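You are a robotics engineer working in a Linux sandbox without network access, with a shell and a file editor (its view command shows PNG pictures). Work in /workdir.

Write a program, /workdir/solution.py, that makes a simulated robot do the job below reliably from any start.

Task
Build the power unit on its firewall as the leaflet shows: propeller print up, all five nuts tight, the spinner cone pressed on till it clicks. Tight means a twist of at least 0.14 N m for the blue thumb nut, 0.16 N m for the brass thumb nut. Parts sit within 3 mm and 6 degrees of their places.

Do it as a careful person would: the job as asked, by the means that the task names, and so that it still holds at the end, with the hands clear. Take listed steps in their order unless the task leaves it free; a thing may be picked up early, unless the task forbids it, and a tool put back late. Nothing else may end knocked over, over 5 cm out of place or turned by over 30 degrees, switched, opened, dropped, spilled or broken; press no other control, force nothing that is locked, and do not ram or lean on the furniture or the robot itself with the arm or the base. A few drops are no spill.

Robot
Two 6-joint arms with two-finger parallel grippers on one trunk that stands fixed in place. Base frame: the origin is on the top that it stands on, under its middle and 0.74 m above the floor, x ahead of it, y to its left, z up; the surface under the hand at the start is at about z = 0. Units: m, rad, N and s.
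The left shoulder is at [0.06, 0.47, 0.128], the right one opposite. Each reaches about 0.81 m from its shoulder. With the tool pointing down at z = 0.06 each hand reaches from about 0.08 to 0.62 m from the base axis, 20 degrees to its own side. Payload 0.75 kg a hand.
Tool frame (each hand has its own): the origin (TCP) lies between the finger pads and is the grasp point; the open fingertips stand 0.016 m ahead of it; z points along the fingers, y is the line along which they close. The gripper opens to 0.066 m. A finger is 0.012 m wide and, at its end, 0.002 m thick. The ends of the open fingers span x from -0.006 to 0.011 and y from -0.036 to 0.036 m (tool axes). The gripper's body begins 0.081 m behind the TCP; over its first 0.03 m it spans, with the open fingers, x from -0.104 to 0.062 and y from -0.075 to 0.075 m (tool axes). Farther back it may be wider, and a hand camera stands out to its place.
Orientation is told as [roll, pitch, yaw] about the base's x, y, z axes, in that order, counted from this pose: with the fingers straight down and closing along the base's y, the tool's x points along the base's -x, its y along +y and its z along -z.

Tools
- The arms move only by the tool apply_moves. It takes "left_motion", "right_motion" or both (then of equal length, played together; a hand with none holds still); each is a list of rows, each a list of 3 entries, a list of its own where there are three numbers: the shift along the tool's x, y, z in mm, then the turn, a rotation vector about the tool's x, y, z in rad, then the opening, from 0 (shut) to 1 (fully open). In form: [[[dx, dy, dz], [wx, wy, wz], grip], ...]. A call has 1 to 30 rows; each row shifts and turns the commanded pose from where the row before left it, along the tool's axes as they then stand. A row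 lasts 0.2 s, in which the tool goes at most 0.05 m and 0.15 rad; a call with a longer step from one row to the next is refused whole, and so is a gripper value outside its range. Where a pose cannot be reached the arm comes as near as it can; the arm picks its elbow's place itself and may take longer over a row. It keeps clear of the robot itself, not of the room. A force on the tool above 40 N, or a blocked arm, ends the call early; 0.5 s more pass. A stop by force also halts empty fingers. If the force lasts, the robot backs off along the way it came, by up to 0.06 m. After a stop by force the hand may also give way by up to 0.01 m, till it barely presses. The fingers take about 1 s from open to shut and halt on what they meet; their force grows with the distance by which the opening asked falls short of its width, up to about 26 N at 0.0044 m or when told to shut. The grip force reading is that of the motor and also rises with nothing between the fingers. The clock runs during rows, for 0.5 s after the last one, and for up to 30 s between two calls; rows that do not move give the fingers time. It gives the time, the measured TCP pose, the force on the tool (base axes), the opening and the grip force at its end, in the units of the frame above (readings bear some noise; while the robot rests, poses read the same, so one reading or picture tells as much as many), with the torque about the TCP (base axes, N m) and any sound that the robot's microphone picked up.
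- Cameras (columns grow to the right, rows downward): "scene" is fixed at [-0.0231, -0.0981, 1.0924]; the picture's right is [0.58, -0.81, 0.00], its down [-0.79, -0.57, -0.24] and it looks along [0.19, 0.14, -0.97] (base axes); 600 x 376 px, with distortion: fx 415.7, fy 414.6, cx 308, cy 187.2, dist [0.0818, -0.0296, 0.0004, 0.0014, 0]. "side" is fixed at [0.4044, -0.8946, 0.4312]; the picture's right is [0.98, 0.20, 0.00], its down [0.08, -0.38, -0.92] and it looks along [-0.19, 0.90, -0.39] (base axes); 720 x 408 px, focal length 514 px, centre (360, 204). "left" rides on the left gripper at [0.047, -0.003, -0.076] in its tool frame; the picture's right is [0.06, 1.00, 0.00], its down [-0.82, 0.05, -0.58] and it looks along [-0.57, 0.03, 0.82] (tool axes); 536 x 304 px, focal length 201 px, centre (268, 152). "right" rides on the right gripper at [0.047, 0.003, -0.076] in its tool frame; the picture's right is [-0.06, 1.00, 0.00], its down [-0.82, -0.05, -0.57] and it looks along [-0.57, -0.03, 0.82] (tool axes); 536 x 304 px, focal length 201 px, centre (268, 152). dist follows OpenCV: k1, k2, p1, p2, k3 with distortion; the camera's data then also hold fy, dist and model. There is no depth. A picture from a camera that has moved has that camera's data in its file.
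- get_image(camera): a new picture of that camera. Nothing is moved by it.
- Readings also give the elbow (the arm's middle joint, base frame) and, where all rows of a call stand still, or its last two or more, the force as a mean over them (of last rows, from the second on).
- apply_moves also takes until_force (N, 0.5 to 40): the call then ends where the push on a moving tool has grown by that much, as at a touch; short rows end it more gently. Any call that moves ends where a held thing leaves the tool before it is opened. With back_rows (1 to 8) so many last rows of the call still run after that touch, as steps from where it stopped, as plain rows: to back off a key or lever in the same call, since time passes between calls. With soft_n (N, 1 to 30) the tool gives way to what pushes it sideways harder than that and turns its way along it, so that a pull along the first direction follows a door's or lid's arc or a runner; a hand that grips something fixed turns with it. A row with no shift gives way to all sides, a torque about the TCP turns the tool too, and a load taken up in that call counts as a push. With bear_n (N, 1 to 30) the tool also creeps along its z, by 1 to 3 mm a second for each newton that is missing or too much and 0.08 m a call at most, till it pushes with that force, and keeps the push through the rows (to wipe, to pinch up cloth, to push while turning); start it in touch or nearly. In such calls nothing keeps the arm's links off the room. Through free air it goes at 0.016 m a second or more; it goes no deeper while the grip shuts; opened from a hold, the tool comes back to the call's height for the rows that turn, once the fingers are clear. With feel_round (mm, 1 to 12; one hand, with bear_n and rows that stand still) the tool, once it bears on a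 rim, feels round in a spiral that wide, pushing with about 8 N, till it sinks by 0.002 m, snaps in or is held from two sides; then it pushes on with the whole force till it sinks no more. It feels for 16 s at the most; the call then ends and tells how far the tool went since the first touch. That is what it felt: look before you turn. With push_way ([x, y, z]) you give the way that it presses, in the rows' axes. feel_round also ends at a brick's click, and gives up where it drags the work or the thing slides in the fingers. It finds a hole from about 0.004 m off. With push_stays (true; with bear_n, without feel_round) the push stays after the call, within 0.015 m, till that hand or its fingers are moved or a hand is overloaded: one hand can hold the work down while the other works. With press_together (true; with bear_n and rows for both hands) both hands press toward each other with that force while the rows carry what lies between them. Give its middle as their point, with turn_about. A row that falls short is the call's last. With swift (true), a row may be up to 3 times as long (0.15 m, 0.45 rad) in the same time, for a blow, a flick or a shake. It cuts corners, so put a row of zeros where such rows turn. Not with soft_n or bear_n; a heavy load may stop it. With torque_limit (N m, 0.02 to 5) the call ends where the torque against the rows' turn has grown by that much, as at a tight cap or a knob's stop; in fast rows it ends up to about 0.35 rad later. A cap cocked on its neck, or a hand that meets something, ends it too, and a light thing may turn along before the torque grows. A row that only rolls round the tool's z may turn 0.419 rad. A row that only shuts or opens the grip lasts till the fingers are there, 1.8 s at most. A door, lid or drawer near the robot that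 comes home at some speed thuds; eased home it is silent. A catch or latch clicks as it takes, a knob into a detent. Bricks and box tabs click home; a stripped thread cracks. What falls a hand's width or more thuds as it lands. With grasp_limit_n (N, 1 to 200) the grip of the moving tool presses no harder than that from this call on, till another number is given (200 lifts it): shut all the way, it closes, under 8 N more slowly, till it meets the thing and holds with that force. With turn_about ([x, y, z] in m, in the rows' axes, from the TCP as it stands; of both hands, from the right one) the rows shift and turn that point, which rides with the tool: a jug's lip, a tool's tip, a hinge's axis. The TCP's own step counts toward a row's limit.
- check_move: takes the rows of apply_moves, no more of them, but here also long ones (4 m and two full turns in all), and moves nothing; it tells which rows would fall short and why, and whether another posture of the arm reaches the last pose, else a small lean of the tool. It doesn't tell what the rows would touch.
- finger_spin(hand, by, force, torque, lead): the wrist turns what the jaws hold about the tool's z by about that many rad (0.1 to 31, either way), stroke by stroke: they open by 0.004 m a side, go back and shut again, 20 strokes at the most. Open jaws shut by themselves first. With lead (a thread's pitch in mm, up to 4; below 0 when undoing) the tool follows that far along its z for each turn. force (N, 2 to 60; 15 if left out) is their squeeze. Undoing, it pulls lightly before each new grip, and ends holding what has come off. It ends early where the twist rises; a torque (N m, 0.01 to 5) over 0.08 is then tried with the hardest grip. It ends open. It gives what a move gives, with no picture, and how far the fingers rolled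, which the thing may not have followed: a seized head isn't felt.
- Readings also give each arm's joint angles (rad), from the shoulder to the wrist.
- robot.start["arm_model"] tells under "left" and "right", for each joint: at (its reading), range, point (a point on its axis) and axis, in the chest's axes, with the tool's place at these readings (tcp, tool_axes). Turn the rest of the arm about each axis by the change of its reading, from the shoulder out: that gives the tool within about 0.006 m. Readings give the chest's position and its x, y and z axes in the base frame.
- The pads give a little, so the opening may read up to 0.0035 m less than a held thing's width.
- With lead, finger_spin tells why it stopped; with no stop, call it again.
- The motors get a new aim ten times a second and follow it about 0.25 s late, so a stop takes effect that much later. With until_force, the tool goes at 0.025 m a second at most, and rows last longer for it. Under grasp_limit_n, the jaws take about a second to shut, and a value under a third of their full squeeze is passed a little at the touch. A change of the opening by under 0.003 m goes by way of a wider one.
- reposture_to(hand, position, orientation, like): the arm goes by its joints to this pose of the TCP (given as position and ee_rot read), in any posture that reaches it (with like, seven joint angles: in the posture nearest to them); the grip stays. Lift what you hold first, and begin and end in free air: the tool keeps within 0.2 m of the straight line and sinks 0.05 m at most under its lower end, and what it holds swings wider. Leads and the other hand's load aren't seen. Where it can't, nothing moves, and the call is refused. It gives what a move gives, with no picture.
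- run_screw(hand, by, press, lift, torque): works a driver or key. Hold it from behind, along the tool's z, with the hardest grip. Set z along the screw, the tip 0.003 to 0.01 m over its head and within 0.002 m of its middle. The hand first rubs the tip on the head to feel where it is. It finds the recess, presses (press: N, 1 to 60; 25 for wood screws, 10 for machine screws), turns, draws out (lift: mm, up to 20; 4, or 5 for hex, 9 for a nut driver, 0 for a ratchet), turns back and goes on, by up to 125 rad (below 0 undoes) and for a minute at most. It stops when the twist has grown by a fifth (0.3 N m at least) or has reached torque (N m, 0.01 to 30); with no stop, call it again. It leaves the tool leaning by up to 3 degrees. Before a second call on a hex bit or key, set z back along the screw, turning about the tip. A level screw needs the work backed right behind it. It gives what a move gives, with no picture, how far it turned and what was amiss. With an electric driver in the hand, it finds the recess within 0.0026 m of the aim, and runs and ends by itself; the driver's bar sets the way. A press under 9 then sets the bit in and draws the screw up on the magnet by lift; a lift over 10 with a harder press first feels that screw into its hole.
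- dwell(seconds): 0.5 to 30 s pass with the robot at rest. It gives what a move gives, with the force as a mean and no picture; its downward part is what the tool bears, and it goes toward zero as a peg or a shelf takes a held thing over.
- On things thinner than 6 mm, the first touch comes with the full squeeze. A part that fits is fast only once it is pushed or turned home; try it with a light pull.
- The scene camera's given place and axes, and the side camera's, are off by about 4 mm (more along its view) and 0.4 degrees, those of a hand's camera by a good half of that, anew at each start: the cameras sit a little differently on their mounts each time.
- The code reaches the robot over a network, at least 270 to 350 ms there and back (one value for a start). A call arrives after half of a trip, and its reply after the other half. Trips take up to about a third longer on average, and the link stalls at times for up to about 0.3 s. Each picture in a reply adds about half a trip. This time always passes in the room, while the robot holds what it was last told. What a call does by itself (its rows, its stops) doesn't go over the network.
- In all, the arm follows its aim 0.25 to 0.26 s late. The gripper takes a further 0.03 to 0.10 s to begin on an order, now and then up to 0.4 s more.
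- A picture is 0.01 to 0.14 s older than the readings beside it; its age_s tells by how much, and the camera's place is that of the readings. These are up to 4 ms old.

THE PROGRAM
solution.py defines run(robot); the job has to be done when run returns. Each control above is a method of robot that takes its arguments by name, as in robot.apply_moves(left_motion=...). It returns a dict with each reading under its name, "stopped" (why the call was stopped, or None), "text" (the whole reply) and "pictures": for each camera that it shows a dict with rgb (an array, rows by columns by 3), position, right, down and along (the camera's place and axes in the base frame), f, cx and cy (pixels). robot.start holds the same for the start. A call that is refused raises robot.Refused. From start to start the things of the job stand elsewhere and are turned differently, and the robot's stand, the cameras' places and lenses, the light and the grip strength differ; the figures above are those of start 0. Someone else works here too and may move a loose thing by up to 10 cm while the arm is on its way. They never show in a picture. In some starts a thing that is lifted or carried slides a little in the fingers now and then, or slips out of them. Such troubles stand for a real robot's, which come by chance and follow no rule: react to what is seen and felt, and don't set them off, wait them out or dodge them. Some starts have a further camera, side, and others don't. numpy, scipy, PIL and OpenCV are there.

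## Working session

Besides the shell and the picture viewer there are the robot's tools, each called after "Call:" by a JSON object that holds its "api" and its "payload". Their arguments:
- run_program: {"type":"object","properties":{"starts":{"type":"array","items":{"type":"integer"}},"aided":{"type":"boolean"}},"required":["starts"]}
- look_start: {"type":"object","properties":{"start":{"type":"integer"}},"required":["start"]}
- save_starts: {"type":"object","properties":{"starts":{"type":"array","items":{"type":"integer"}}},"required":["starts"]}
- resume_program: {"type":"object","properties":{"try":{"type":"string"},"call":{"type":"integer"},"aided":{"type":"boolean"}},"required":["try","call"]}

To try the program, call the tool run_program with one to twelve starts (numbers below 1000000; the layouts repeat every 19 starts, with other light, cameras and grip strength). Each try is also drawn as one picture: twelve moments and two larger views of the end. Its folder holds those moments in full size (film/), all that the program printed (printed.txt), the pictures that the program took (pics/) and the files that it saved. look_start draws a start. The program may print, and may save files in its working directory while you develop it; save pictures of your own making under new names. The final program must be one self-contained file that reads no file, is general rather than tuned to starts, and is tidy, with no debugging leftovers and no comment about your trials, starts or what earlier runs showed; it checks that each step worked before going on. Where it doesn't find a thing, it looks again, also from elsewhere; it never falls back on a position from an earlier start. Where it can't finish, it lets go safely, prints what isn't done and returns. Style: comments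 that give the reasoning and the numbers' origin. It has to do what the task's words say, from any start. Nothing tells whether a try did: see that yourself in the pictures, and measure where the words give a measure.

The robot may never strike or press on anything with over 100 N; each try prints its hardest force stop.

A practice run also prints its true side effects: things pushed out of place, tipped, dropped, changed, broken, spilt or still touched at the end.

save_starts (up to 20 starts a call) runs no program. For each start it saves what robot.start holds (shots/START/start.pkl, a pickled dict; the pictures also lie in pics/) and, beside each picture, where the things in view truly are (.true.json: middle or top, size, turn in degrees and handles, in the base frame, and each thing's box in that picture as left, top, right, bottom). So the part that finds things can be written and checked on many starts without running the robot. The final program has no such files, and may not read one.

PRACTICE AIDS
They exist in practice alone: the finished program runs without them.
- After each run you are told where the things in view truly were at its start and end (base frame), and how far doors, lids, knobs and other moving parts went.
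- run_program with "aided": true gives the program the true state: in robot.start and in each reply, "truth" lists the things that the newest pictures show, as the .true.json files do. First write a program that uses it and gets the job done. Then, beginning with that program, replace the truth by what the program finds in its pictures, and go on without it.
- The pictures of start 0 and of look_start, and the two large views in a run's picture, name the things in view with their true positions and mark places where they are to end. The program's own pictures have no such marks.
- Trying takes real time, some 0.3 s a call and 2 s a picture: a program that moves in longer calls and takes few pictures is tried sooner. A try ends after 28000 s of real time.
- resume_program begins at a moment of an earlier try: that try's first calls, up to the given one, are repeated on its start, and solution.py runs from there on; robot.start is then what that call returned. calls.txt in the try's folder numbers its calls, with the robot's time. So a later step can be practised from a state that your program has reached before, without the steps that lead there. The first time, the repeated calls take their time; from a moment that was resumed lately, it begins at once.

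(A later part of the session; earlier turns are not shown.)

Call:
{"api": "run_program", "payload": {"starts": [200,201,202,203,204,205,206,207,208,209,210,211], "aided": false}}

```text
start 200: the program ran to its end; ended at 1751 s after 877 calls; force stops 0; side effects: none; picture: runs/021_start200/film.png
truly, at the start (base frame, m): motor spacer middle [0.353, 0.41, 0.025], turned -95.0 degrees; motor spacer middle [0.18, 0.276, 0.025], turned -64.0 degrees; motor spacer middle [0.455, 0.256, 0.025], turned 88.0 degrees; motor spacer middle [0.201, 0.385, 0.025], turned -32.0 degrees; electric motor middle [0.35, 0.313, 0.051], turned -83.0 degrees; spinner backplate middle [0.217, -0.11, 0.024], turned -90.0 degrees; wooden propeller middle [0.397, -0.22, 0.028], turned -84.0 degrees; propeller washer middle [0.217, -0.195, 0.024], turned -90.0 degrees; blue thumb nut middle [0.399, 0.478, 0.018], turned -41.0 degrees; blue thumb nut middle [0.143, 0.253, 0.018], turned -77.0 degrees; blue thumb nut middle [0.286, 0.211, 0.018], turned 37.0 degrees; brass thumb nut middle [0.382, -0.461, 0.006], turned 137.0 degrees; spinner cone middle [0.001, -0.142, 0.019], turned -62.0 degrees; firewall stand middle [0.327, 0.04, 0.044], turned -90.0 degrees; power unit project board middle [0.307, 0.04, 0.014], turned -90.0 degrees; power unit leaflet middle [0.588, 0.055, 0.133], turned -90.0 degrees
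truly, at the end (base frame, m): motor spacer middle [0.364, 0.077, 0.046], turned -148.0 degrees; motor spacer middle [0.29, 0.003, 0.046], turned -65.0 degrees; motor spacer middle [0.289, 0.077, 0.046], turned -67.0 degrees; electric motor middle [0.327, 0.04, 0.098], turned -90.0 degrees; spinner backplate middle [0.327, 0.039, 0.105], turned -105.0 degrees; wooden propeller middle [0.327, 0.039, 0.112], turned -90.0 degrees; blue thumb nut middle [0.29, 0.077, 0.069], turned -125.0 degrees; blue thumb nut middle [0.29, 0.003, 0.069], turned -174.0 degrees; blue thumb nut middle [0.364, 0.003, 0.069], turned -60.0 degrees; blue thumb nut middle [0.364, 0.077, 0.069], turned 55.0 degrees; brass thumb nut middle [0.327, 0.04, 0.127], turned 124.0 degrees; spinner cone middle [0.327, 0.039, 0.135], turned 89.0 degrees; white signal plug middle [0.337, -0.742, 0.005], turned -90.0 degrees; white signal lead middle [0.23, -0.77, 0.002]; white signal plug middle [0.337, -0.798, 0.005], turned -90.0 degrees; firewall stand middle [0.327, 0.04, 0.044], turned -90.0 degrees
The power unit is built.

start 201: the program ran to its end; ended at 1937 s after 960 calls; force stops 0; side effects: none; picture: runs/021_start201/film.png
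truly, at the start (base frame, m): motor spacer middle [0.388, 0.216, 0.025], turned -137.0 degrees; motor spacer middle [0.165, 0.268, 0.025], turned -17.0 degrees; motor spacer middle [0.369, 0.375, 0.025], turned -149.0 degrees; motor spacer middle [0.246, 0.367, 0.025], turned 110.0 degrees; electric motor middle [0.468, 0.46, 0.051], turned -20.0 degrees; spinner backplate middle [0.217, -0.11, 0.024], turned -90.0 degrees; wooden propeller middle [0.397, -0.22, 0.028], turned -84.0 degrees; propeller washer middle [0.217, -0.195, 0.024], turned -90.0 degrees; blue thumb nut middle [0.24, 0.183, 0.018], turned 64.0 degrees; blue thumb nut middle [0.276, 0.233, 0.018], turned -17.0 degrees; blue thumb nut middle [0.513, 0.351, 0.006], turned -12.0 degrees; blue thumb nut middle [0.219, 0.416, 0.018], turned -128.0 degrees; brass thumb nut middle [0.24, -0.241, 0.018], turned 78.0 degrees; spinner cone middle [0.322, -0.312, 0.04], turned -77.0 degrees; firewall stand middle [0.327, 0.04, 0.044], turned -90.0 degrees; power unit project board middle [0.307, 0.04, 0.014], turned -90.0 degrees
truly, at the end (base frame, m): motor spacer middle [0.364, 0.003, 0.046], turned -166.0 degrees; motor spacer middle [0.29, 0.003, 0.046], turned -6.0 degrees; motor spacer middle [0.364, 0.077, 0.046], turned -173.0 degrees; motor spacer middle [0.289, 0.077, 0.046], turned 97.0 degrees; electric motor middle [0.326, 0.04, 0.098], turned -90.0 degrees; spinner backplate middle [0.326, 0.041, 0.105], turned -106.0 degrees; wooden propeller middle [0.326, 0.04, 0.112], turned -91.0 degrees; propeller washer middle [0.326, 0.04, 0.119], turned -174.0 degrees; blue thumb nut middle [0.364, 0.003, 0.069], turned 69.0 degrees; blue thumb nut middle [0.29, 0.003, 0.069], turned -82.0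 degrees; blue thumb nut middle [0.364, 0.077, 0.069], turned -13.0 degrees; blue thumb nut middle [0.29, 0.077, 0.069], turned -157.0 degrees; brass thumb nut middle [0.326, 0.04, 0.127], turned -60.0 degrees; spinner cone middle [0.326, 0.041, 0.135], turned 88.0 degrees; white signal plug middle [0.337, -0.742, 0.005], turned -90.0 degrees; white signal lead middle [0.231, -0.77, 0.002]
left arm: stopped in row 4 (left hand): the held thing left the tool; the commanded pose is now the measured one; trying again
no hand can take the blue nut where it lies; trying again
the brass nut is not where it was seen; trying again
The power unit is built.

start 202: the program ran to its end; ended at 1989 s after 1054 calls; force stops 0; side effects: none; picture: runs/021_start202/film.png
truly, at the start (base frame, m): motor spacer middle [0.204, 0.116, 0.025], turned 115.0 degrees; motor spacer middle [0.261, 0.001, 0.025], turned -177.0 degrees; motor spacer middle [0.475, 0.006, 0.025], turned 108.0 degrees; motor spacer middle [0.218, -0.244, 0.025], turned -102.0 degrees; electric motor middle [0.463, 0.141, 0.051], turned 144.0 degrees; spinner backplate middle [0.267, -0.21, 0.024], turned -90.0 degrees; wooden propeller middle [0.447, -0.32, 0.028], turned -84.0 degrees; propeller washer middle [0.267, -0.295, 0.024], turned -90.0 degrees; blue thumb nut middle [0.239, 0.335, 0.018], turned 54.0 degrees; blue thumb nut middle [0.167, 0.267, 0.006], turned -157.0 degrees; blue thumb nut middle [0.551, 0.348, 0.006], turned 20.0 degrees; blue thumb nut middle [0.487, 0.273, 0.018], turned 16.0 degrees; brass thumb nut middle [0.356, -0.303, 0.018], turned -141.0 degrees; spinner cone middle [0.271, -0.487, 0.04], turned -86.0 degrees; firewall stand middle [0.377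, -0.06, 0.044], turned -90.0 degrees; power unit project board middle [0.357, -0.06, 0.014], turned -90.0 degrees
truly, at the end (base frame, m): motor spacer middle [0.413, -0.024, 0.046], turned 82.0 degrees; motor spacer middle [0.413, -0.098, 0.046], turned 157.0 degrees; motor spacer middle [0.338, -0.025, 0.046], turned 89.0 degrees; motor spacer middle [0.339, -0.099, 0.046], turned -118.0 degrees; electric motor middle [0.376, -0.062, 0.098], turned 90.0 degrees; spinner backplate middle [0.376, -0.061, 0.105], turned -90.0 degrees; wooden propeller middle [0.376, -0.062, 0.112], turned -90.0 degrees; propeller washer middle [0.376, -0.062, 0.119], turned -67.0 degrees; blue thumb nut middle [0.413, -0.024, 0.069], turned -27.0 degrees; blue thumb nut middle [0.339, -0.024, 0.069], turned -53.0 degrees; blue thumb nut middle [0.412, -0.098, 0.069], turned -93.0 degrees; blue thumb nut middle [0.338, -0.098, 0.069], turned -24.0 degrees; brass thumb nut middle [0.376, -0.062, 0.127], turned -113.0 degrees; spinner cone middle [0.376, -0.061, 0.135], turned 90.0 degrees; firewall stand middle [0.375, -0.061, 0.044], turned -90.0 degrees; power unit project board middle [0.357, -0.06, 0.014], turned -90.0 degrees
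The power unit is built.

start 203: the program ran to its end; ended at 1903 s after 932 calls; force stops 0; side effects: none; picture: runs/021_start203/film.png
truly, at the start (base frame, m): motor spacer middle [0.211, 0.231, 0.025], turned 46.0 degrees; motor spacer middle [0.405, 0.318, 0.025], turned -166.0 degrees; motor spacer middle [0.52, 0.326, 0.025], turned -96.0 degrees; motor spacer middle [0.377, -0.059, 0.025], turned 95.0 degrees; electric motor middle [0.271, 0.498, 0.051], turned 37.0 degrees; spinner backplate middle [0.267, -0.06, 0.024], turned -90.0 degrees; wooden propeller middle [0.447, -0.17, 0.028], turned -84.0 degrees; propeller washer middle [0.267, -0.145, 0.024], turned -90.0 degrees; blue thumb nut middle [0.183, 0.189, 0.009], turned -86.0 degrees; blue thumb nut middle [0.485, 0.223, 0.018], turned -153.0 degrees; blue thumb nut middle [0.417, 0.404, 0.018], turned -4.0 degrees; blue thumb nut middle [0.532, 0.414, 0.009], turned -168.0 degrees; brass thumb nut middle [0.362, -0.167, 0.018], turned 129.0 degrees; spinner cone middle [0.067, -0.068, 0.019], turned -4.0 degrees; firewall stand middle [0.377, 0.09, 0.044], turned -90.0 degrees; power unit project board middle [0.357, 0.09, 0.014], turned -90.0 degrees
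truly, at the end (base frame, m): motor spacer middle [0.34, 0.053, 0.046], turned 43.0 degrees; motor spacer middle [0.34, 0.128, 0.046], turned 166.0 degrees; motor spacer middle [0.414, 0.127, 0.046], turned 22.0 degrees; motor spacer middle [0.413, 0.053, 0.046], turned 90.0 degrees; electric motor middle [0.377, 0.09, 0.098], turned 0.0 degrees; spinner backplate middle [0.377, 0.091, 0.105], turned -77.0 degrees; wooden propeller middle [0.377, 0.09, 0.112], turned -94.0 degrees; propeller washer middle [0.377, 0.091, 0.119], turned -100.0 degrees; blue thumb nut middle [0.339, 0.054, 0.069], turned 60.0 degrees; blue thumb nut middle [0.413, 0.053, 0.069], turned 120.0 degrees; blue thumb nut middle [0.34, 0.128, 0.069], turned -77.0 degrees; blue thumb nut middle [0.414, 0.127, 0.069], turned 0.0 degrees; brass thumb nut middle [0.377, 0.09, 0.127], turned 135.0 degrees; spinner cone middle [0.377, 0.091, 0.135], turned -95.0 degrees; white signal plug middle [0.387, -0.692, 0.005], turned -90.0 degrees; white signal lead middle [0.281, -0.72, 0.002]
the spacer is not where it was seen; trying again
The power unit is built.

start 204: the program ran to its end; ended at 1715 s after 893 calls; force stops 0; side effects: none; picture: runs/021_start204/film.png
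truly, at the start (base frame, m): motor spacer middle [0.216, 0.139, 0.025], turned 109.0 degrees; motor spacer middle [0.29, 0.386, 0.025], turned -148.0 degrees; motor spacer middle [0.196, -0.067, 0.025], turned 180.0 degrees; motor spacer middle [0.306, 0.174, 0.025], turned 36.0 degrees; electric motor middle [0.231, 0.031, 0.051], turned -16.0 degrees; spinner backplate middle [0.267, -0.16, 0.024], turned -90.0 degrees; wooden propeller middle [0.447, -0.27, 0.028], turned -84.0 degrees; propeller washer middle [0.267, -0.245, 0.024], turned -90.0 degrees; blue thumb nut middle [0.209, 0.2, 0.018], turned 158.0 degrees; blue thumb nut middle [0.347, 0.233, 0.018], turned -8.0 degrees; blue thumb nut middle [0.473, 0.399, 0.018], turned -26.0 degrees; blue thumb nut middle [0.396, 0.18, 0.018], turned 177.0 degrees; brass thumb nut middle [0.357, -0.217, 0.018], turned 35.0 degrees; spinner cone middle [0.276, -0.445, 0.04], turned -60.0 degrees; firewall stand middle [0.377, -0.01, 0.044], turned -90.0 degrees; power unit project board middle [0.357, -0.01, 0.014], turned -90.0 degrees
truly, at the end (base frame, m): motor spacer middle [0.414, -0.046, 0.046], turned 81.0 degrees; motor spacer middle [0.34, 0.027, 0.046], turned 171.0 degrees; motor spacer middle [0.339, -0.047, 0.046], turned 161.0 degrees; motor spacer middle [0.414, 0.027, 0.046], turned 42.0 degrees; electric motor middle [0.377, -0.009, 0.098], turned 0.0 degrees; spinner backplate middle [0.377, -0.01, 0.105], turned -87.0 degrees; wooden propeller middle [0.377, -0.01, 0.112], turned -91.0 degrees; propeller washer middle [0.377, -0.009, 0.119], turned -79.0 degrees; blue thumb nut middle [0.414, -0.047, 0.069], turned 24.0 degrees; blue thumb nut middle [0.414, 0.027, 0.069], turned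 -8.0 degrees; blue thumb nut middle [0.34, 0.027, 0.069], turned -93.0 degrees; blue thumb nut middle [0.34, -0.047, 0.069], turned 130.0 degrees; brass thumb nut middle [0.377, -0.009, 0.127], turned 46.0 degrees; spinner cone middle [0.377, -0.01, 0.135], turned -91.0 degrees; white signal plug middle [0.387, -0.792, 0.005], turned -90.0 degrees; white signal lead middle [0.281, -0.82, 0.002]
right arm: stopped in row 9 (right hand): the held thing left the tool; the commanded pose is now the measured one; trying again
The power unit is built.

start 205: the program ran to its end; ended at 1746 s after 861 calls; force stops 0; side effects: none; picture: runs/021_start205/film.png
truly, at the start (base frame, m): motor spacer middle [0.173, 0.214, 0.006], turned 90.0 degrees; motor spacer middle [0.184, 0.353, 0.013], turned -46.0 degrees; motor spacer middle [0.244, 0.382, 0.025], turned -101.0 degrees; motor spacer middle [0.52, 0.124, 0.025], turned -152.0 degrees; electric motor middle [0.479, 0.238, 0.051], turned 7.0 degrees; spinner backplate middle [0.267, -0.06, 0.024], turned -90.0 degrees; wooden propeller middle [0.447, -0.17, 0.028], turned -84.0 degrees; propeller washer middle [0.267, -0.145, 0.024], turned -90.0 degrees; blue thumb nut middle [0.231, 0.419, 0.018], turned 156.0 degrees; blue thumb nut middle [0.307, 0.281, 0.018], turned 94.0 degrees; blue thumb nut middle [0.472, 0.104, 0.018], turned 96.0 degrees; blue thumb nut middle [0.406, 0.371, 0.018], turned -43.0 degrees; brass thumb nut middle [0.352, -0.044, 0.018], turned -176.0 degrees; spinner cone middle [0.362, -0.156, 0.04], turned 168.0 degrees; firewall stand middle [0.377, 0.09, 0.044], turned -90.0 degrees; power unit project board middle [0.357, 0.09, 0.014], turned -90.0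 degrees
truly, at the end (base frame, m): motor spacer middle [0.339, 0.054, 0.046], turned 150.0 degrees; motor spacer middle [0.414, 0.127, 0.046], turned -31.0 degrees; motor spacer middle [0.339, 0.128, 0.046], turned -143.0 degrees; motor spacer middle [0.414, 0.053, 0.046], turned 172.0 degrees; electric motor middle [0.376, 0.09, 0.098], turned 0.0 degrees; spinner backplate middle [0.377, 0.09, 0.105], turned -73.0 degrees; wooden propeller middle [0.376, 0.09, 0.112], turned -86.0 degrees; propeller washer middle [0.377, 0.091, 0.119], turned -67.0 degrees; blue thumb nut middle [0.34, 0.128, 0.069], turned 72.0 degrees; blue thumb nut middle [0.339, 0.054, 0.069], turned 24.0 degrees; blue thumb nut middle [0.413, 0.053, 0.069], turned 41.0 degrees; blue thumb nut middle [0.414, 0.127, 0.069], turned -113.0 degrees; brass thumb nut middle [0.376, 0.09, 0.127], turned 120.0 degrees; spinner cone middle [0.377, 0.09, 0.135], turned 93.0 degrees; white signal plug middle [0.387, -0.692, 0.005], turned -90.0 degrees; white signal lead middle [0.281, -0.72, 0.002]
the propeller is not where it was seen; trying again
The power unit is built.

start 206: the program ran to its end; ended at 1761 s after 907 calls; force stops 0; side effects: none; picture: runs/021_start206/film.png
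truly, at the start (base frame, m): motor spacer middle [0.12, 0.104, 0.013], turned -90.0 degrees; motor spacer middle [0.311, 0.427, 0.025], turned -114.0 degrees; motor spacer middle [0.132, -0.032, 0.013], turned 9.0 degrees; motor spacer middle [0.131, -0.212, 0.013], turned -128.0 degrees; electric motor middle [0.463, 0.272, 0.051], turned 170.0 degrees; spinner backplate middle [0.217, -0.16, 0.024], turned -90.0 degrees; wooden propeller middle [0.397, -0.27, 0.028], turned -84.0 degrees; propeller washer middle [0.217, -0.245, 0.024], turned -90.0 degrees; blue thumb nut middle [0.175, 0.255, 0.018], turned 84.0 degrees; blue thumb nut middle [0.255, 0.268, 0.018], turned -107.0 degrees; blue thumb nut middle [0.196, 0.186, 0.018], turned -130.0 degrees; brass thumb nut middle [0.322, -0.215, 0.018], turned 140.0 degrees; spinner cone middle [0.382, -0.571, 0.019], turned 104.0 degrees; firewall stand middle [0.327, -0.01, 0.044], turned -90.0 degrees; power unit project board middle [0.307, -0.01, 0.014], turned -90.0 degrees; power unit leaflet middle [0.586, -0.044, 0.133], turned -90.0 degrees
truly, at the end (base frame, m): motor spacer middle [0.364, 0.027, 0.046], turned -55.0 degrees; motor spacer middle [0.29, 0.027, 0.046], turned -172.0 degrees; motor spacer middle [0.364, -0.046, 0.046], turned -56.0 degrees; motor spacer middle [0.29, -0.046, 0.046], turned -69.0 degrees; electric motor middle [0.327, -0.01, 0.098], turned 180.0 degrees; spinner backplate middle [0.327, -0.01, 0.105], turned -105.0 degrees; wooden propeller middle [0.327, -0.01, 0.112], turned -91.0 degrees; propeller washer middle [0.327, -0.01, 0.119], turned -85.0 degrees; blue thumb nut middle [0.29, 0.027, 0.069], turned -86.0 degrees; blue thumb nut middle [0.364, 0.027,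 0.069], turned 67.0 degrees; blue thumb nut middle [0.364, -0.047, 0.069], turned 4.0 degrees; blue thumb nut middle [0.29, -0.047, 0.069], turned -154.0 degrees; brass thumb nut middle [0.327, -0.01, 0.127], turned 156.0 degrees; spinner cone middle [0.327, -0.01, 0.135], turned 88.0 degrees; white signal plug middle [0.337, -0.792, 0.005], turned -90.0 degrees
The power unit is built.

start 207: the program ran to its end; ended at 1606 s after 825 calls; force stops 0; side effects: none; picture: runs/021_start207/film.png
truly, at the start (base frame, m): motor spacer middle [0.344, 0.313, 0.025], turned 8.0 degrees; motor spacer middle [0.501, 0.296, 0.025], turned 165.0 degrees; motor spacer middle [0.237, -0.037, 0.025], turned 93.0 degrees; motor spacer middle [0.359, -0.222, 0.025], turned 137.0 degrees; electric motor middle [0.252, 0.344, 0.051], turned 2.0 degrees; spinner backplate middle [0.267, -0.21, 0.024], turned -90.0 degrees; wooden propeller middle [0.447, -0.32, 0.028], turned -84.0 degrees; propeller washer middle [0.267, -0.295, 0.024], turned -90.0 degrees; blue thumb nut middle [0.269, 0.019, 0.018], turned -39.0 degrees; blue thumb nut middle [0.287, 0.135, 0.018], turned 54.0 degrees; blue thumb nut middle [0.227, 0.227, 0.018], turned -137.0 degrees; blue thumb nut middle [0.248, 0.096, 0.018], turned 85.0 degrees; brass thumb nut middle [0.219, -0.087, 0.018], turned 133.0 degrees; spinner cone middle [0.237, -0.457, 0.04], turned -73.0 degrees; firewall stand middle [0.377, -0.06, 0.044], turned -90.0 degrees; power unit project board middle [0.357, -0.06, 0.014], turned -90.0 degrees
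truly, at the end (base frame, m): motor spacer middle [0.414, -0.023, 0.046], turned -85.0 degrees; motor spacer middle [0.34, -0.023, 0.046], turned 124.0 degrees; motor spacer middle [0.414, -0.097, 0.046], turned 65.0 degrees; motor spacer middle [0.339, -0.097, 0.046], turned 160.0 degrees; electric motor middle [0.377, -0.061, 0.098], turned 90.0 degrees; spinner backplate middle [0.377, -0.06, 0.105], turned -102.0 degrees; wooden propeller middle [0.377, -0.06, 0.112], turned -91.0 degrees; propeller washer middle [0.377, -0.061, 0.119], turned -76.0 degrees; blue thumb nut middle [0.339, -0.097, 0.069], turned -118.0 degrees; blue thumb nut middle [0.34, -0.023, 0.069], turned 75.0 degrees; blue thumb nut middle [0.414, -0.023, 0.069], turned 111.0 degrees; blue thumb nut middle [0.413, -0.097, 0.069], turned 32.0 degrees; brass thumb nut middle [0.377, -0.061, 0.127], turned 56.0 degrees; spinner cone middle [0.377, -0.06, 0.135], turned -90.0 degrees; firewall stand middle [0.376, -0.06, 0.044], turned -90.0 degrees; power unit project board middle [0.357, -0.06, 0.014], turned -90.0 degrees
The power unit is built.

start 208: the program ran to its end; ended at 1644 s after 852 calls; force stops 0; side effects: none; picture: runs/021_start208/film.png
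truly, at the start (base frame, m): motor spacer middle [0.182, -0.012, 0.013], turned -135.0 degrees; motor spacer middle [0.31, 0.144, 0.025], turned 100.0 degrees; motor spacer middle [0.193, -0.125, 0.025], turned 176.0 degrees; motor spacer middle [0.193, -0.224, 0.025], turned 176.0 degrees; electric motor middle [0.201, 0.061, 0.051], turned 175.0 degrees; spinner backplate middle [0.267, -0.21, 0.024], turned -90.0 degrees; wooden propeller middle [0.447, -0.32, 0.028], turned -84.0 degrees; propeller washer middle [0.267, -0.295, 0.024], turned -90.0 degrees; blue thumb nut middle [0.308, 0.069, 0.018], turned 30.0 degrees; blue thumb nut middle [0.47, 0.372, 0.018], turned -101.0 degrees; blue thumb nut middle [0.334, 0.336, 0.018], turned 138.0 degrees; blue thumb nut middle [0.384, 0.322, 0.018], turned -82.0 degrees; brass thumb nut middle [0.207, -0.337, 0.018], turned 178.0 degrees; spinner cone middle [0.302, -0.414, 0.04], turned 111.0 degrees; firewall stand middle [0.377, -0.06, 0.044], turned -90.0 degrees; power unit project board middle [0.357, -0.06, 0.014], turned -90.0 degrees
truly, at the end (base frame, m): motor spacer middle [0.34, -0.023, 0.046], turned -75.0 degrees; motor spacer middle [0.414, -0.024, 0.046], turned 102.0 degrees; motor spacer middle [0.414, -0.097, 0.046], turned 149.0 degrees; motor spacer middle [0.339, -0.097, 0.046], turned 168.0 degrees; electric motor middle [0.377, -0.06, 0.098], turned 180.0 degrees; spinner backplate middle [0.377, -0.059, 0.105], turned -90.0 degrees; wooden propeller middle [0.376, -0.06, 0.112], turned -90.0 degrees; propeller washer middle [0.377, -0.06, 0.119], turned -77.0 degrees; blue thumb nut middle [0.339, -0.097, 0.069], turned -9.0 degrees; blue thumb nut middle [0.339, -0.023, 0.069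], turned -160.0 degrees; blue thumb nut middle [0.413, -0.023, 0.069], turned -175.0 degrees; blue thumb nut middle [0.413, -0.097, 0.069], turned 167.0 degrees; brass thumb nut middle [0.377, -0.06, 0.127], turned -178.0 degrees; spinner cone middle [0.377, -0.059, 0.135], turned -89.0 degrees; firewall stand middle [0.376, -0.06, 0.044], turned -90.0 degrees; power unit project board middle [0.357, -0.06, 0.014], turned -90.0 degrees
The power unit is built.

start 209: the program ran to its end; ended at 1686 s after 826 calls; force stops 0; side effects: none; picture: runs/021_start209/film.png
truly, at the start (base frame, m): motor spacer middle [0.246, 0.132, 0.025], turned 102.0 degrees; motor spacer middle [0.29, 0.3, 0.025], turned 58.0 degrees; motor spacer middle [0.3, 0.368, 0.025], turned -179.0 degrees; motor spacer middle [0.17, 0.372, 0.025], turned 148.0 degrees; electric motor middle [0.345, 0.21, 0.051], turned -168.0 degrees; spinner backplate middle [0.217, -0.16, 0.024], turned -90.0 degrees; wooden propeller middle [0.397, -0.27, 0.028], turned -84.0 degrees; propeller washer middle [0.217, -0.245, 0.024], turned -90.0 degrees; blue thumb nut middle [0.13, 0.196, 0.01], turned 91.0 degrees; blue thumb nut middle [0.201, 0.338, 0.018], turned -13.0 degrees; blue thumb nut middle [0.436, 0.349, 0.018], turned 168.0 degrees; blue thumb nut middle [0.427, 0.242, 0.018], turned -144.0 degrees; brass thumb nut middle [0.191, -0.38, 0.018], turned 14.0 degrees; spinner cone middle [0.017, -0.271, 0.019], turned 56.0 degrees; firewall stand middle [0.327, -0.01, 0.044], turned -90.0 degrees; power unit project board middle [0.307, -0.01, 0.014], turned -90.0 degrees
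truly, at the end (base frame, m): motor spacer middle [0.289, -0.047, 0.046], turned 94.0 degrees; motor spacer middle [0.364, -0.047, 0.046], turned -78.0 degrees; motor spacer middle [0.363, 0.028, 0.046], turned 134.0 degrees; motor spacer middle [0.289, 0.027, 0.046], turned 149.0 degrees; electric motor middle [0.326, -0.01, 0.098], turned -180.0 degrees; spinner backplate middle [0.326, -0.009, 0.105], turned -85.0 degrees; wooden propeller middle [0.326, -0.01, 0.112], turned -90.0 degrees; propeller washer middle [0.326, -0.01, 0.119], turned -76.0 degrees; blue thumb nut middle [0.363, -0.046, 0.069], turned 28.0 degrees; blue thumb nut middle [0.289, 0.028, 0.069], turned -56.0 degrees; blue thumb nut middle [0.363, 0.028, 0.069], turned 98.0 degrees; blue thumb nut middle [0.289, -0.046, 0.069], turned 111.0 degrees; brass thumb nut middle [0.326, -0.01, 0.127], turned -106.0 degrees; spinner cone middle [0.326, -0.009, 0.135], turned 90.0 degrees; white signal plug middle [0.337, -0.792, 0.005], turned -90.0 degrees
The power unit is built.

start 210: the program ran to its end; ended at 2069 s after 1072 calls; force stops 0; side effects: none; picture: runs/021_start210/film.png
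truly, at the start (base frame, m): motor spacer middle [0.167, 0.084, 0.013], turned -137.0 degrees; motor spacer middle [0.195, 0.402, 0.025], turned 95.0 degrees; motor spacer middle [0.519, 0.35, 0.025], turned -106.0 degrees; motor spacer middle [0.395, -0.143, 0.025], turned 50.0 degrees; electric motor middle [0.462, 0.259, 0.051], turned 163.0 degrees; spinner backplate middle [0.267, -0.11, 0.024], turned -90.0 degrees; wooden propeller middle [0.447, -0.22, 0.028], turned -84.0 degrees; propeller washer middle [0.267, -0.195, 0.024], turned -90.0 degrees; blue thumb nut middle [0.309, 0.296, 0.018], turned -145.0 degrees; blue thumb nut middle [0.491, 0.422, 0.018], turned 153.0 degrees; blue thumb nut middle [0.257, 0.21, 0.018], turned 113.0 degrees; blue thumb nut middle [0.248, 0.296, 0.018], turned -20.0 degrees; brass thumb nut middle [0.383, -0.399, 0.018], turned -74.0 degrees; spinner cone middle [0.167, -0.218, 0.028], turned -2.0 degrees; firewall stand middle [0.377, 0.04, 0.044], turned -90.0 degrees; power unit project board middle [0.357, 0.04, 0.014], turned -90.0 degrees
truly, at the end (base frame, m): motor spacer middle [0.34, 0.003, 0.046], turned -119.0 degrees; motor spacer middle [0.34, 0.077, 0.046], turned 109.0 degrees; motor spacer middle [0.414, 0.077, 0.046], turned -164.0 degrees; motor spacer middle [0.414, 0.004, 0.046], turned 53.0 degrees; electric motor middle [0.377, 0.041, 0.098], turned -180.0 degrees; spinner backplate middle [0.377, 0.041, 0.105], turned -73.0 degrees; wooden propeller middle [0.377, 0.041, 0.112], turned -88.0 degrees; propeller washer middle [0.377, 0.041, 0.119], turned -18.0 degrees; blue thumb nut middle [0.34, 0.003, 0.069], turned -157.0 degrees; blue thumb nut middle [0.34, 0.077, 0.069], turned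 62.0 degrees; blue thumb nut middle [0.414, 0.004, 0.069], turned 96.0 degrees; blue thumb nut middle [0.414, 0.078, 0.069], turned -44.0 degrees; brass thumb nut middle [0.377, 0.041, 0.127], turned 64.0 degrees; spinner cone middle [0.377, 0.041, 0.135], turned -88.0 degrees; white signal plug middle [0.387, -0.742, 0.005], turned -90.0 degrees; white signal lead middle [0.281, -0.77, 0.002]
the blue nut does not go on; trying again
The power unit is built.

start 211: the program ran to its end; ended at 1653 s after 847 calls; force stops 0; side effects: none; picture: runs/021_start211/film.png
truly, at the start (base frame, m): motor spacer middle [0.126, 0.198, 0.013], turned -66.0 degrees; motor spacer middle [0.204, 0.343, 0.025], turned 140.0 degrees; motor spacer middle [0.235, 0.134, 0.025], turned -46.0 degrees; motor spacer middle [0.45, 0.058, 0.025], turned 57.0 degrees; electric motor middle [0.143, -0.003, 0.051], turned -132.0 degrees; spinner backplate middle [0.217, -0.16, 0.024], turned -90.0 degrees; wooden propeller middle [0.397, -0.27, 0.028], turned -84.0 degrees; propeller washer middle [0.217, -0.245, 0.024], turned -90.0 degrees; blue thumb nut middle [0.43, 0.259, 0.018], turned 93.0 degrees; blue thumb nut middle [0.22, 0.27, 0.018], turned 136.0 degrees; blue thumb nut middle [0.274, 0.326, 0.018], turned -35.0 degrees; blue thumb nut middle [0.44, 0.0, 0.018], turned -51.0 degrees; brass thumb nut middle [0.284, -0.134, 0.018], turned 29.0 degrees; spinner cone middle [0.236, -0.458, 0.035], turned -7.0 degrees; firewall stand middle [0.327, -0.01, 0.044], turned -90.0 degrees; power unit project board middle [0.307, -0.01, 0.014], turned -90.0 degrees
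truly, at the end (base frame, m): motor spacer middle [0.364, 0.027, 0.046], turned -107.0 degrees; motor spacer middle [0.29, 0.027, 0.046], turned 128.0 degrees; motor spacer middle [0.364, -0.047, 0.046], turned -42.0 degrees; motor spacer middle [0.29, -0.047, 0.046], turned 38.0 degrees; electric motor middle [0.327, -0.01, 0.098], turned -179.0 degrees; spinner backplate middle [0.327, -0.009, 0.105], turned -91.0 degrees; wooden propeller middle [0.327, -0.01, 0.112], turned -90.0 degrees; propeller washer middle [0.326, -0.01, 0.119], turned -83.0 degrees; blue thumb nut middle [0.364, -0.047, 0.069], turned 3.0 degrees; blue thumb nut middle [0.364, 0.027, 0.069], turned 111.0 degrees; blue thumb nut middle [0.29, 0.027, 0.069], turned -72.0 degrees; blue thumb nut middle [0.29, -0.047, 0.069], turned -81.0 degrees; brass thumb nut middle [0.327, -0.01, 0.127], turned 81.0 degrees; spinner cone middle [0.327, -0.009, 0.135], turned 91.0 degrees
The power unit is built.
```

View /workdir/runs/021_start200/film.png

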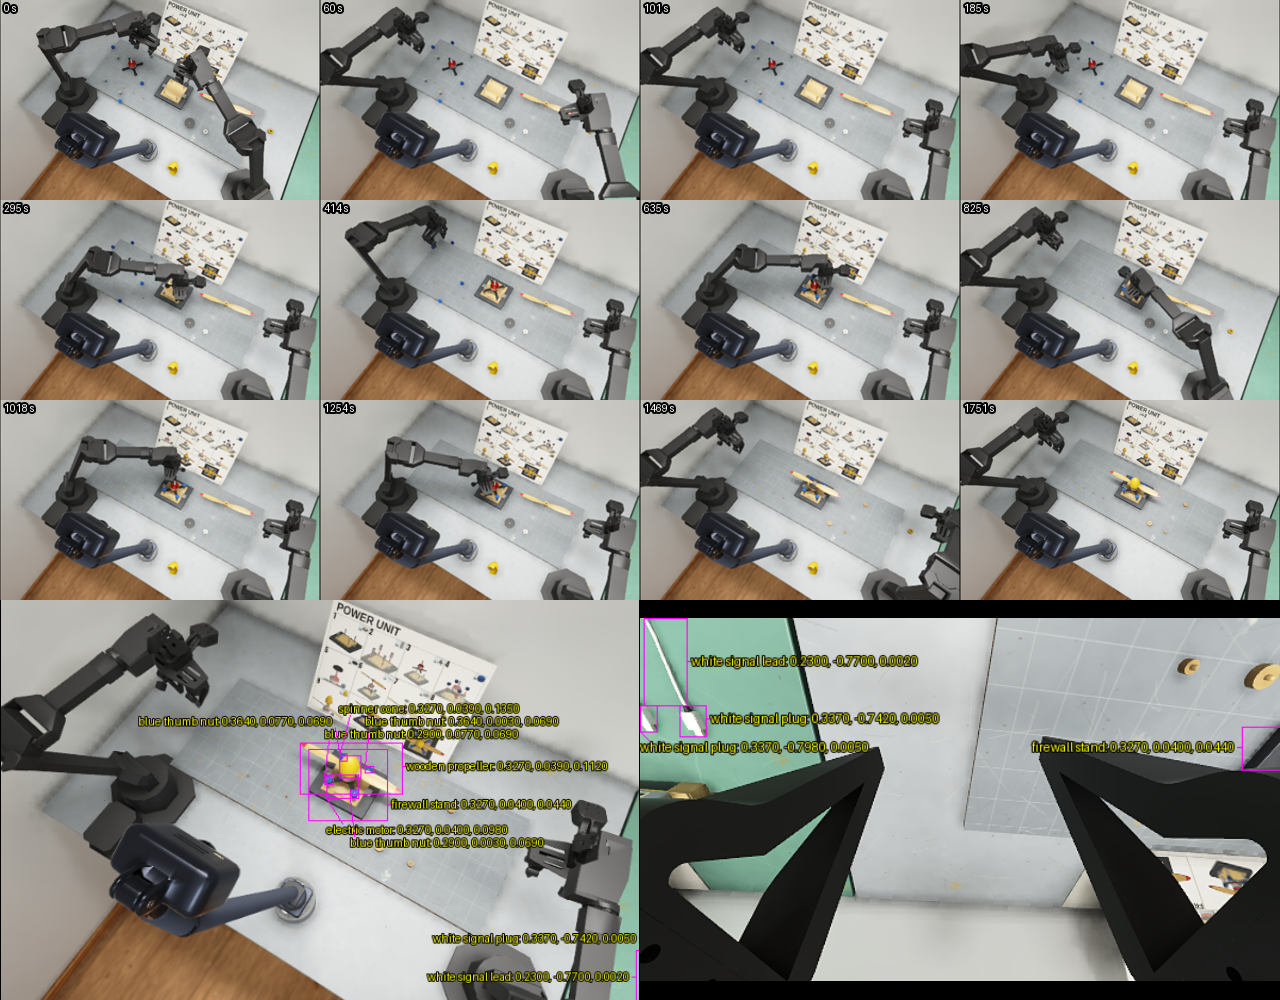

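View /workdir/runs/021_start201/film.png

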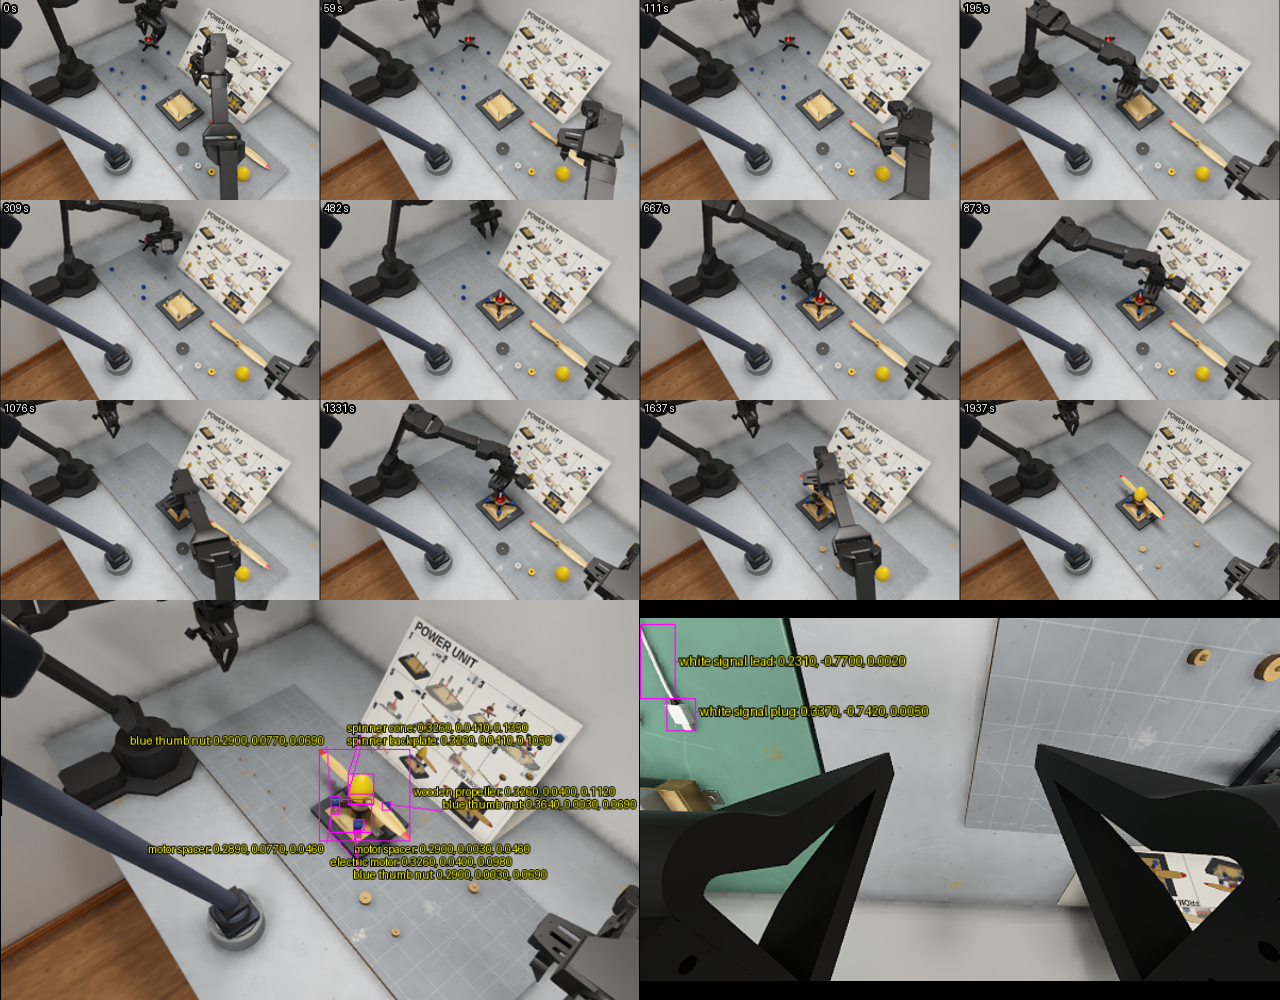

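```bash
cd /workdir; cp solution.py sol_021.py; cp -r src src_021; ls runs/021_start201; ls runs/021_start201/pics | wc -l; head -c 1500 runs/021_start201/calls.txt; for r in runs/020_start* runs/018_start*; do echo $r $(grep "state propeller" $r/out.txt | sed 's/.*yaw \([-0-9.]*\) ERR.*dyaw \([-0-9.]*\).*/\1(\2)/' | tr '\n' ' ') $(grep -B12 "STEP washer" $r/out.txt | grep -c "x") $(awk '/STEP propeller/,/STEP washer/' $r/out.txt | grep "plan direct" | cut -d' ' -f7-13); done
```

```text
calls.txt
film
film.png
pics
printed.txt
solution.py
330
1 2.9 s apply_moves
2 7.3 s apply_moves
3 11.1 s apply_moves
4 11.4 s get_image
5 15.2 s apply_moves
6 15.6 s get_image
7 18.9 s apply_moves
8 19.2 s get_image
9 24.3 s apply_moves
10 24.7 s get_image
11 27.8 s apply_moves
12 28.1 s get_image
13 31.6 s apply_moves
14 32.0 s get_image
15 35.0 s apply_moves
16 38.9 s apply_moves
17 39.2 s get_image
18 42.9 s apply_moves
19 43.3 s get_image
20 46.5 s apply_moves
21 46.9 s get_image
22 52.0 s apply_moves
23 52.3 s get_image
24 55.2 s apply_moves
25 55.6 s get_image
26 59.0 s apply_moves
27 59.4 s get_image
28 62.5 s apply_moves
29 65.2 s apply_moves
30 65.6 s get_image
31 68.7 s apply_moves
32 69.0 s get_image
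33 72.1 s apply_moves
34 72.4 s get_image
35 77.1 s apply_moves
36 77.5 s get_image
37 80.8 s apply_moves
38 81.1 s get_image
39 84.2 s apply_moves
40 84.5 s get_image
41 91.6 s apply_moves
42 94.0 s apply_moves
43 94.4 s get_image
44 99.1 s apply_moves
45 99.5 s get_image
46 105.2 s apply_moves
47 108.0 s apply_moves
48 108.3 s get_image
49 111.4 s apply_moves
50 111.7 s get_image
51 114.9 s apply_moves
52 115.3 s get_image
53 120.0 s apply_moves
54 120.3 s get_image
55 123.8 s apply_moves
56 124.2 s get_image
57 127.8 s apply_moves
58 128.1 s get_image
59 132.0 s apply_moves
60 132.5 s get_image
61 135.8 s apply_moves
62 136.1 s get_image
63 148.8 s apply_moves
64 153.9 s apply_moves
65 154.3 s get_image
66 161.5 s apply_moves
67 163.1 s apply_moves
68 163.4 s get_image
69 169.6 s apply_moves
70 171.9 s apply_moves
71 172runs/020_start115 90.3(-0.7) 90.3(-1.7) 90.3(-1.7) 90.3(-0.7) 0 direct left cost 1.0 lean 12/12 goal
runs/020_start117 90.3(0.3) 90.3(0.3) 90.3(1.3) 90.3(1.3) 0 direct right cost 0.6 lean 0/0 goal
runs/020_start119 89.9(-0.1) 89.9(-2.1) 89.9(-2.1) 89.9(-2.1) 0 direct right cost 0.2 lean 0/0 goal
runs/020_start120 90.3(0.3) 90.3(-1.7) 90.3(-1.7) 90.3(-1.7) 0 direct right cost 0.5 lean 0/0 goal
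runs/020_start121 90.3(0.3) 90.3(0.3) 90.3(0.3) 90.3(0.3) 0 direct left cost 1.7 lean 12/12 goal
runs/020_start123 89.9(-0.1) 89.9(-0.1) 89.9(-0.1) 89.9(-0.1) 0 direct right cost 0.2 lean 0/0 goal
runs/020_start124 90.2(0.2) 90.2(0.2) 90.2(0.2) 90.2(0.2) 0 direct right cost 1.7 lean 12/12 goal
runs/020_start128 89.7(-0.3) 89.7(-0.3) 89.7(-0.3) 89.7(-0.3) 0 direct right cost 1.2 lean 12/12 goal
runs/020_start129 89.5(-0.5) 89.5(-0.5) 89.5(-0.5) 89.5(-0.5) 0 direct left cost 1.8 lean 12/12 goal
runs/020_start130 89.0(0.0) 89.0(0.0) 89.0(1.0) 89.0(1.0) 0 direct right cost 0.6 lean 6/6 goal
runs/020_start134 0
runs/020_start140 86.8(-0.2) 86.8(-0.2) 86.8(-0.2) 86.8(-0.2) 0 direct left cost 1.7 lean 12/12 goal
runs/018_start100 90.7(-0.3) 90.7(-0.3) 90.7(0.7) 90.7(0.7) 0 direct right cost 0.2 lean 0/0 goal
runs/018_start102 0
runs/018_start103 89.7(0.7) 89.7(0.7) 89.7(0.7) 89.7(-0.3) 0 direct right cost 0.7 lean 6/6 goal
runs/018_start106 89.6(-0.4) 89.6(0.6) 89.6(0.6) 89.6(0.6) 0 direct right cost 1.6 lean 12/12 goal
runs/018_start107 89.7(-0.3) 89.7(-0.3) 89.7(-0.3) 89.7(-0.3) 0 direct right cost 0.2 lean 0/0 goal
runs/018_start108 89.9(-0.1) 89.9(-0.1) 89.9(-0.1) 89.9(-0.1) 0 direct left cost 0.1 lean 0/0 goal
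runs/018_start112 90.3(0.3) 90.3(0.3) 90.3(0.3) 90.3(1.3) 0 direct right cost 0.2 lean 0/0 goal
runs/018_start113 89.7(-0.3) 89.7(-0.3) 89.7(-0.3) 89.7(-0.3) 0 direct right cost 0.2 lean 0/0 goal
runs/018_start95 89.9(-0.1) 89.9(-0.1) 89.9(-0.1) 89.9(-0.1) 0 direct right cost 0.6 lean 0/0 goal
runs/018_start97 89.0(-0.0) 89.0(-0.0) 89.0(-0.0) 89.0(-0.0) 0 direct right cost 0.7 lean 0/0 goal
runs/018_start98 0
runs/018_start99 90.1(0.1) 90.1(0.1) 90.1(0.1) 90.1(0.1) 0 direct right cost 0.5 lean 0/0 goal
```

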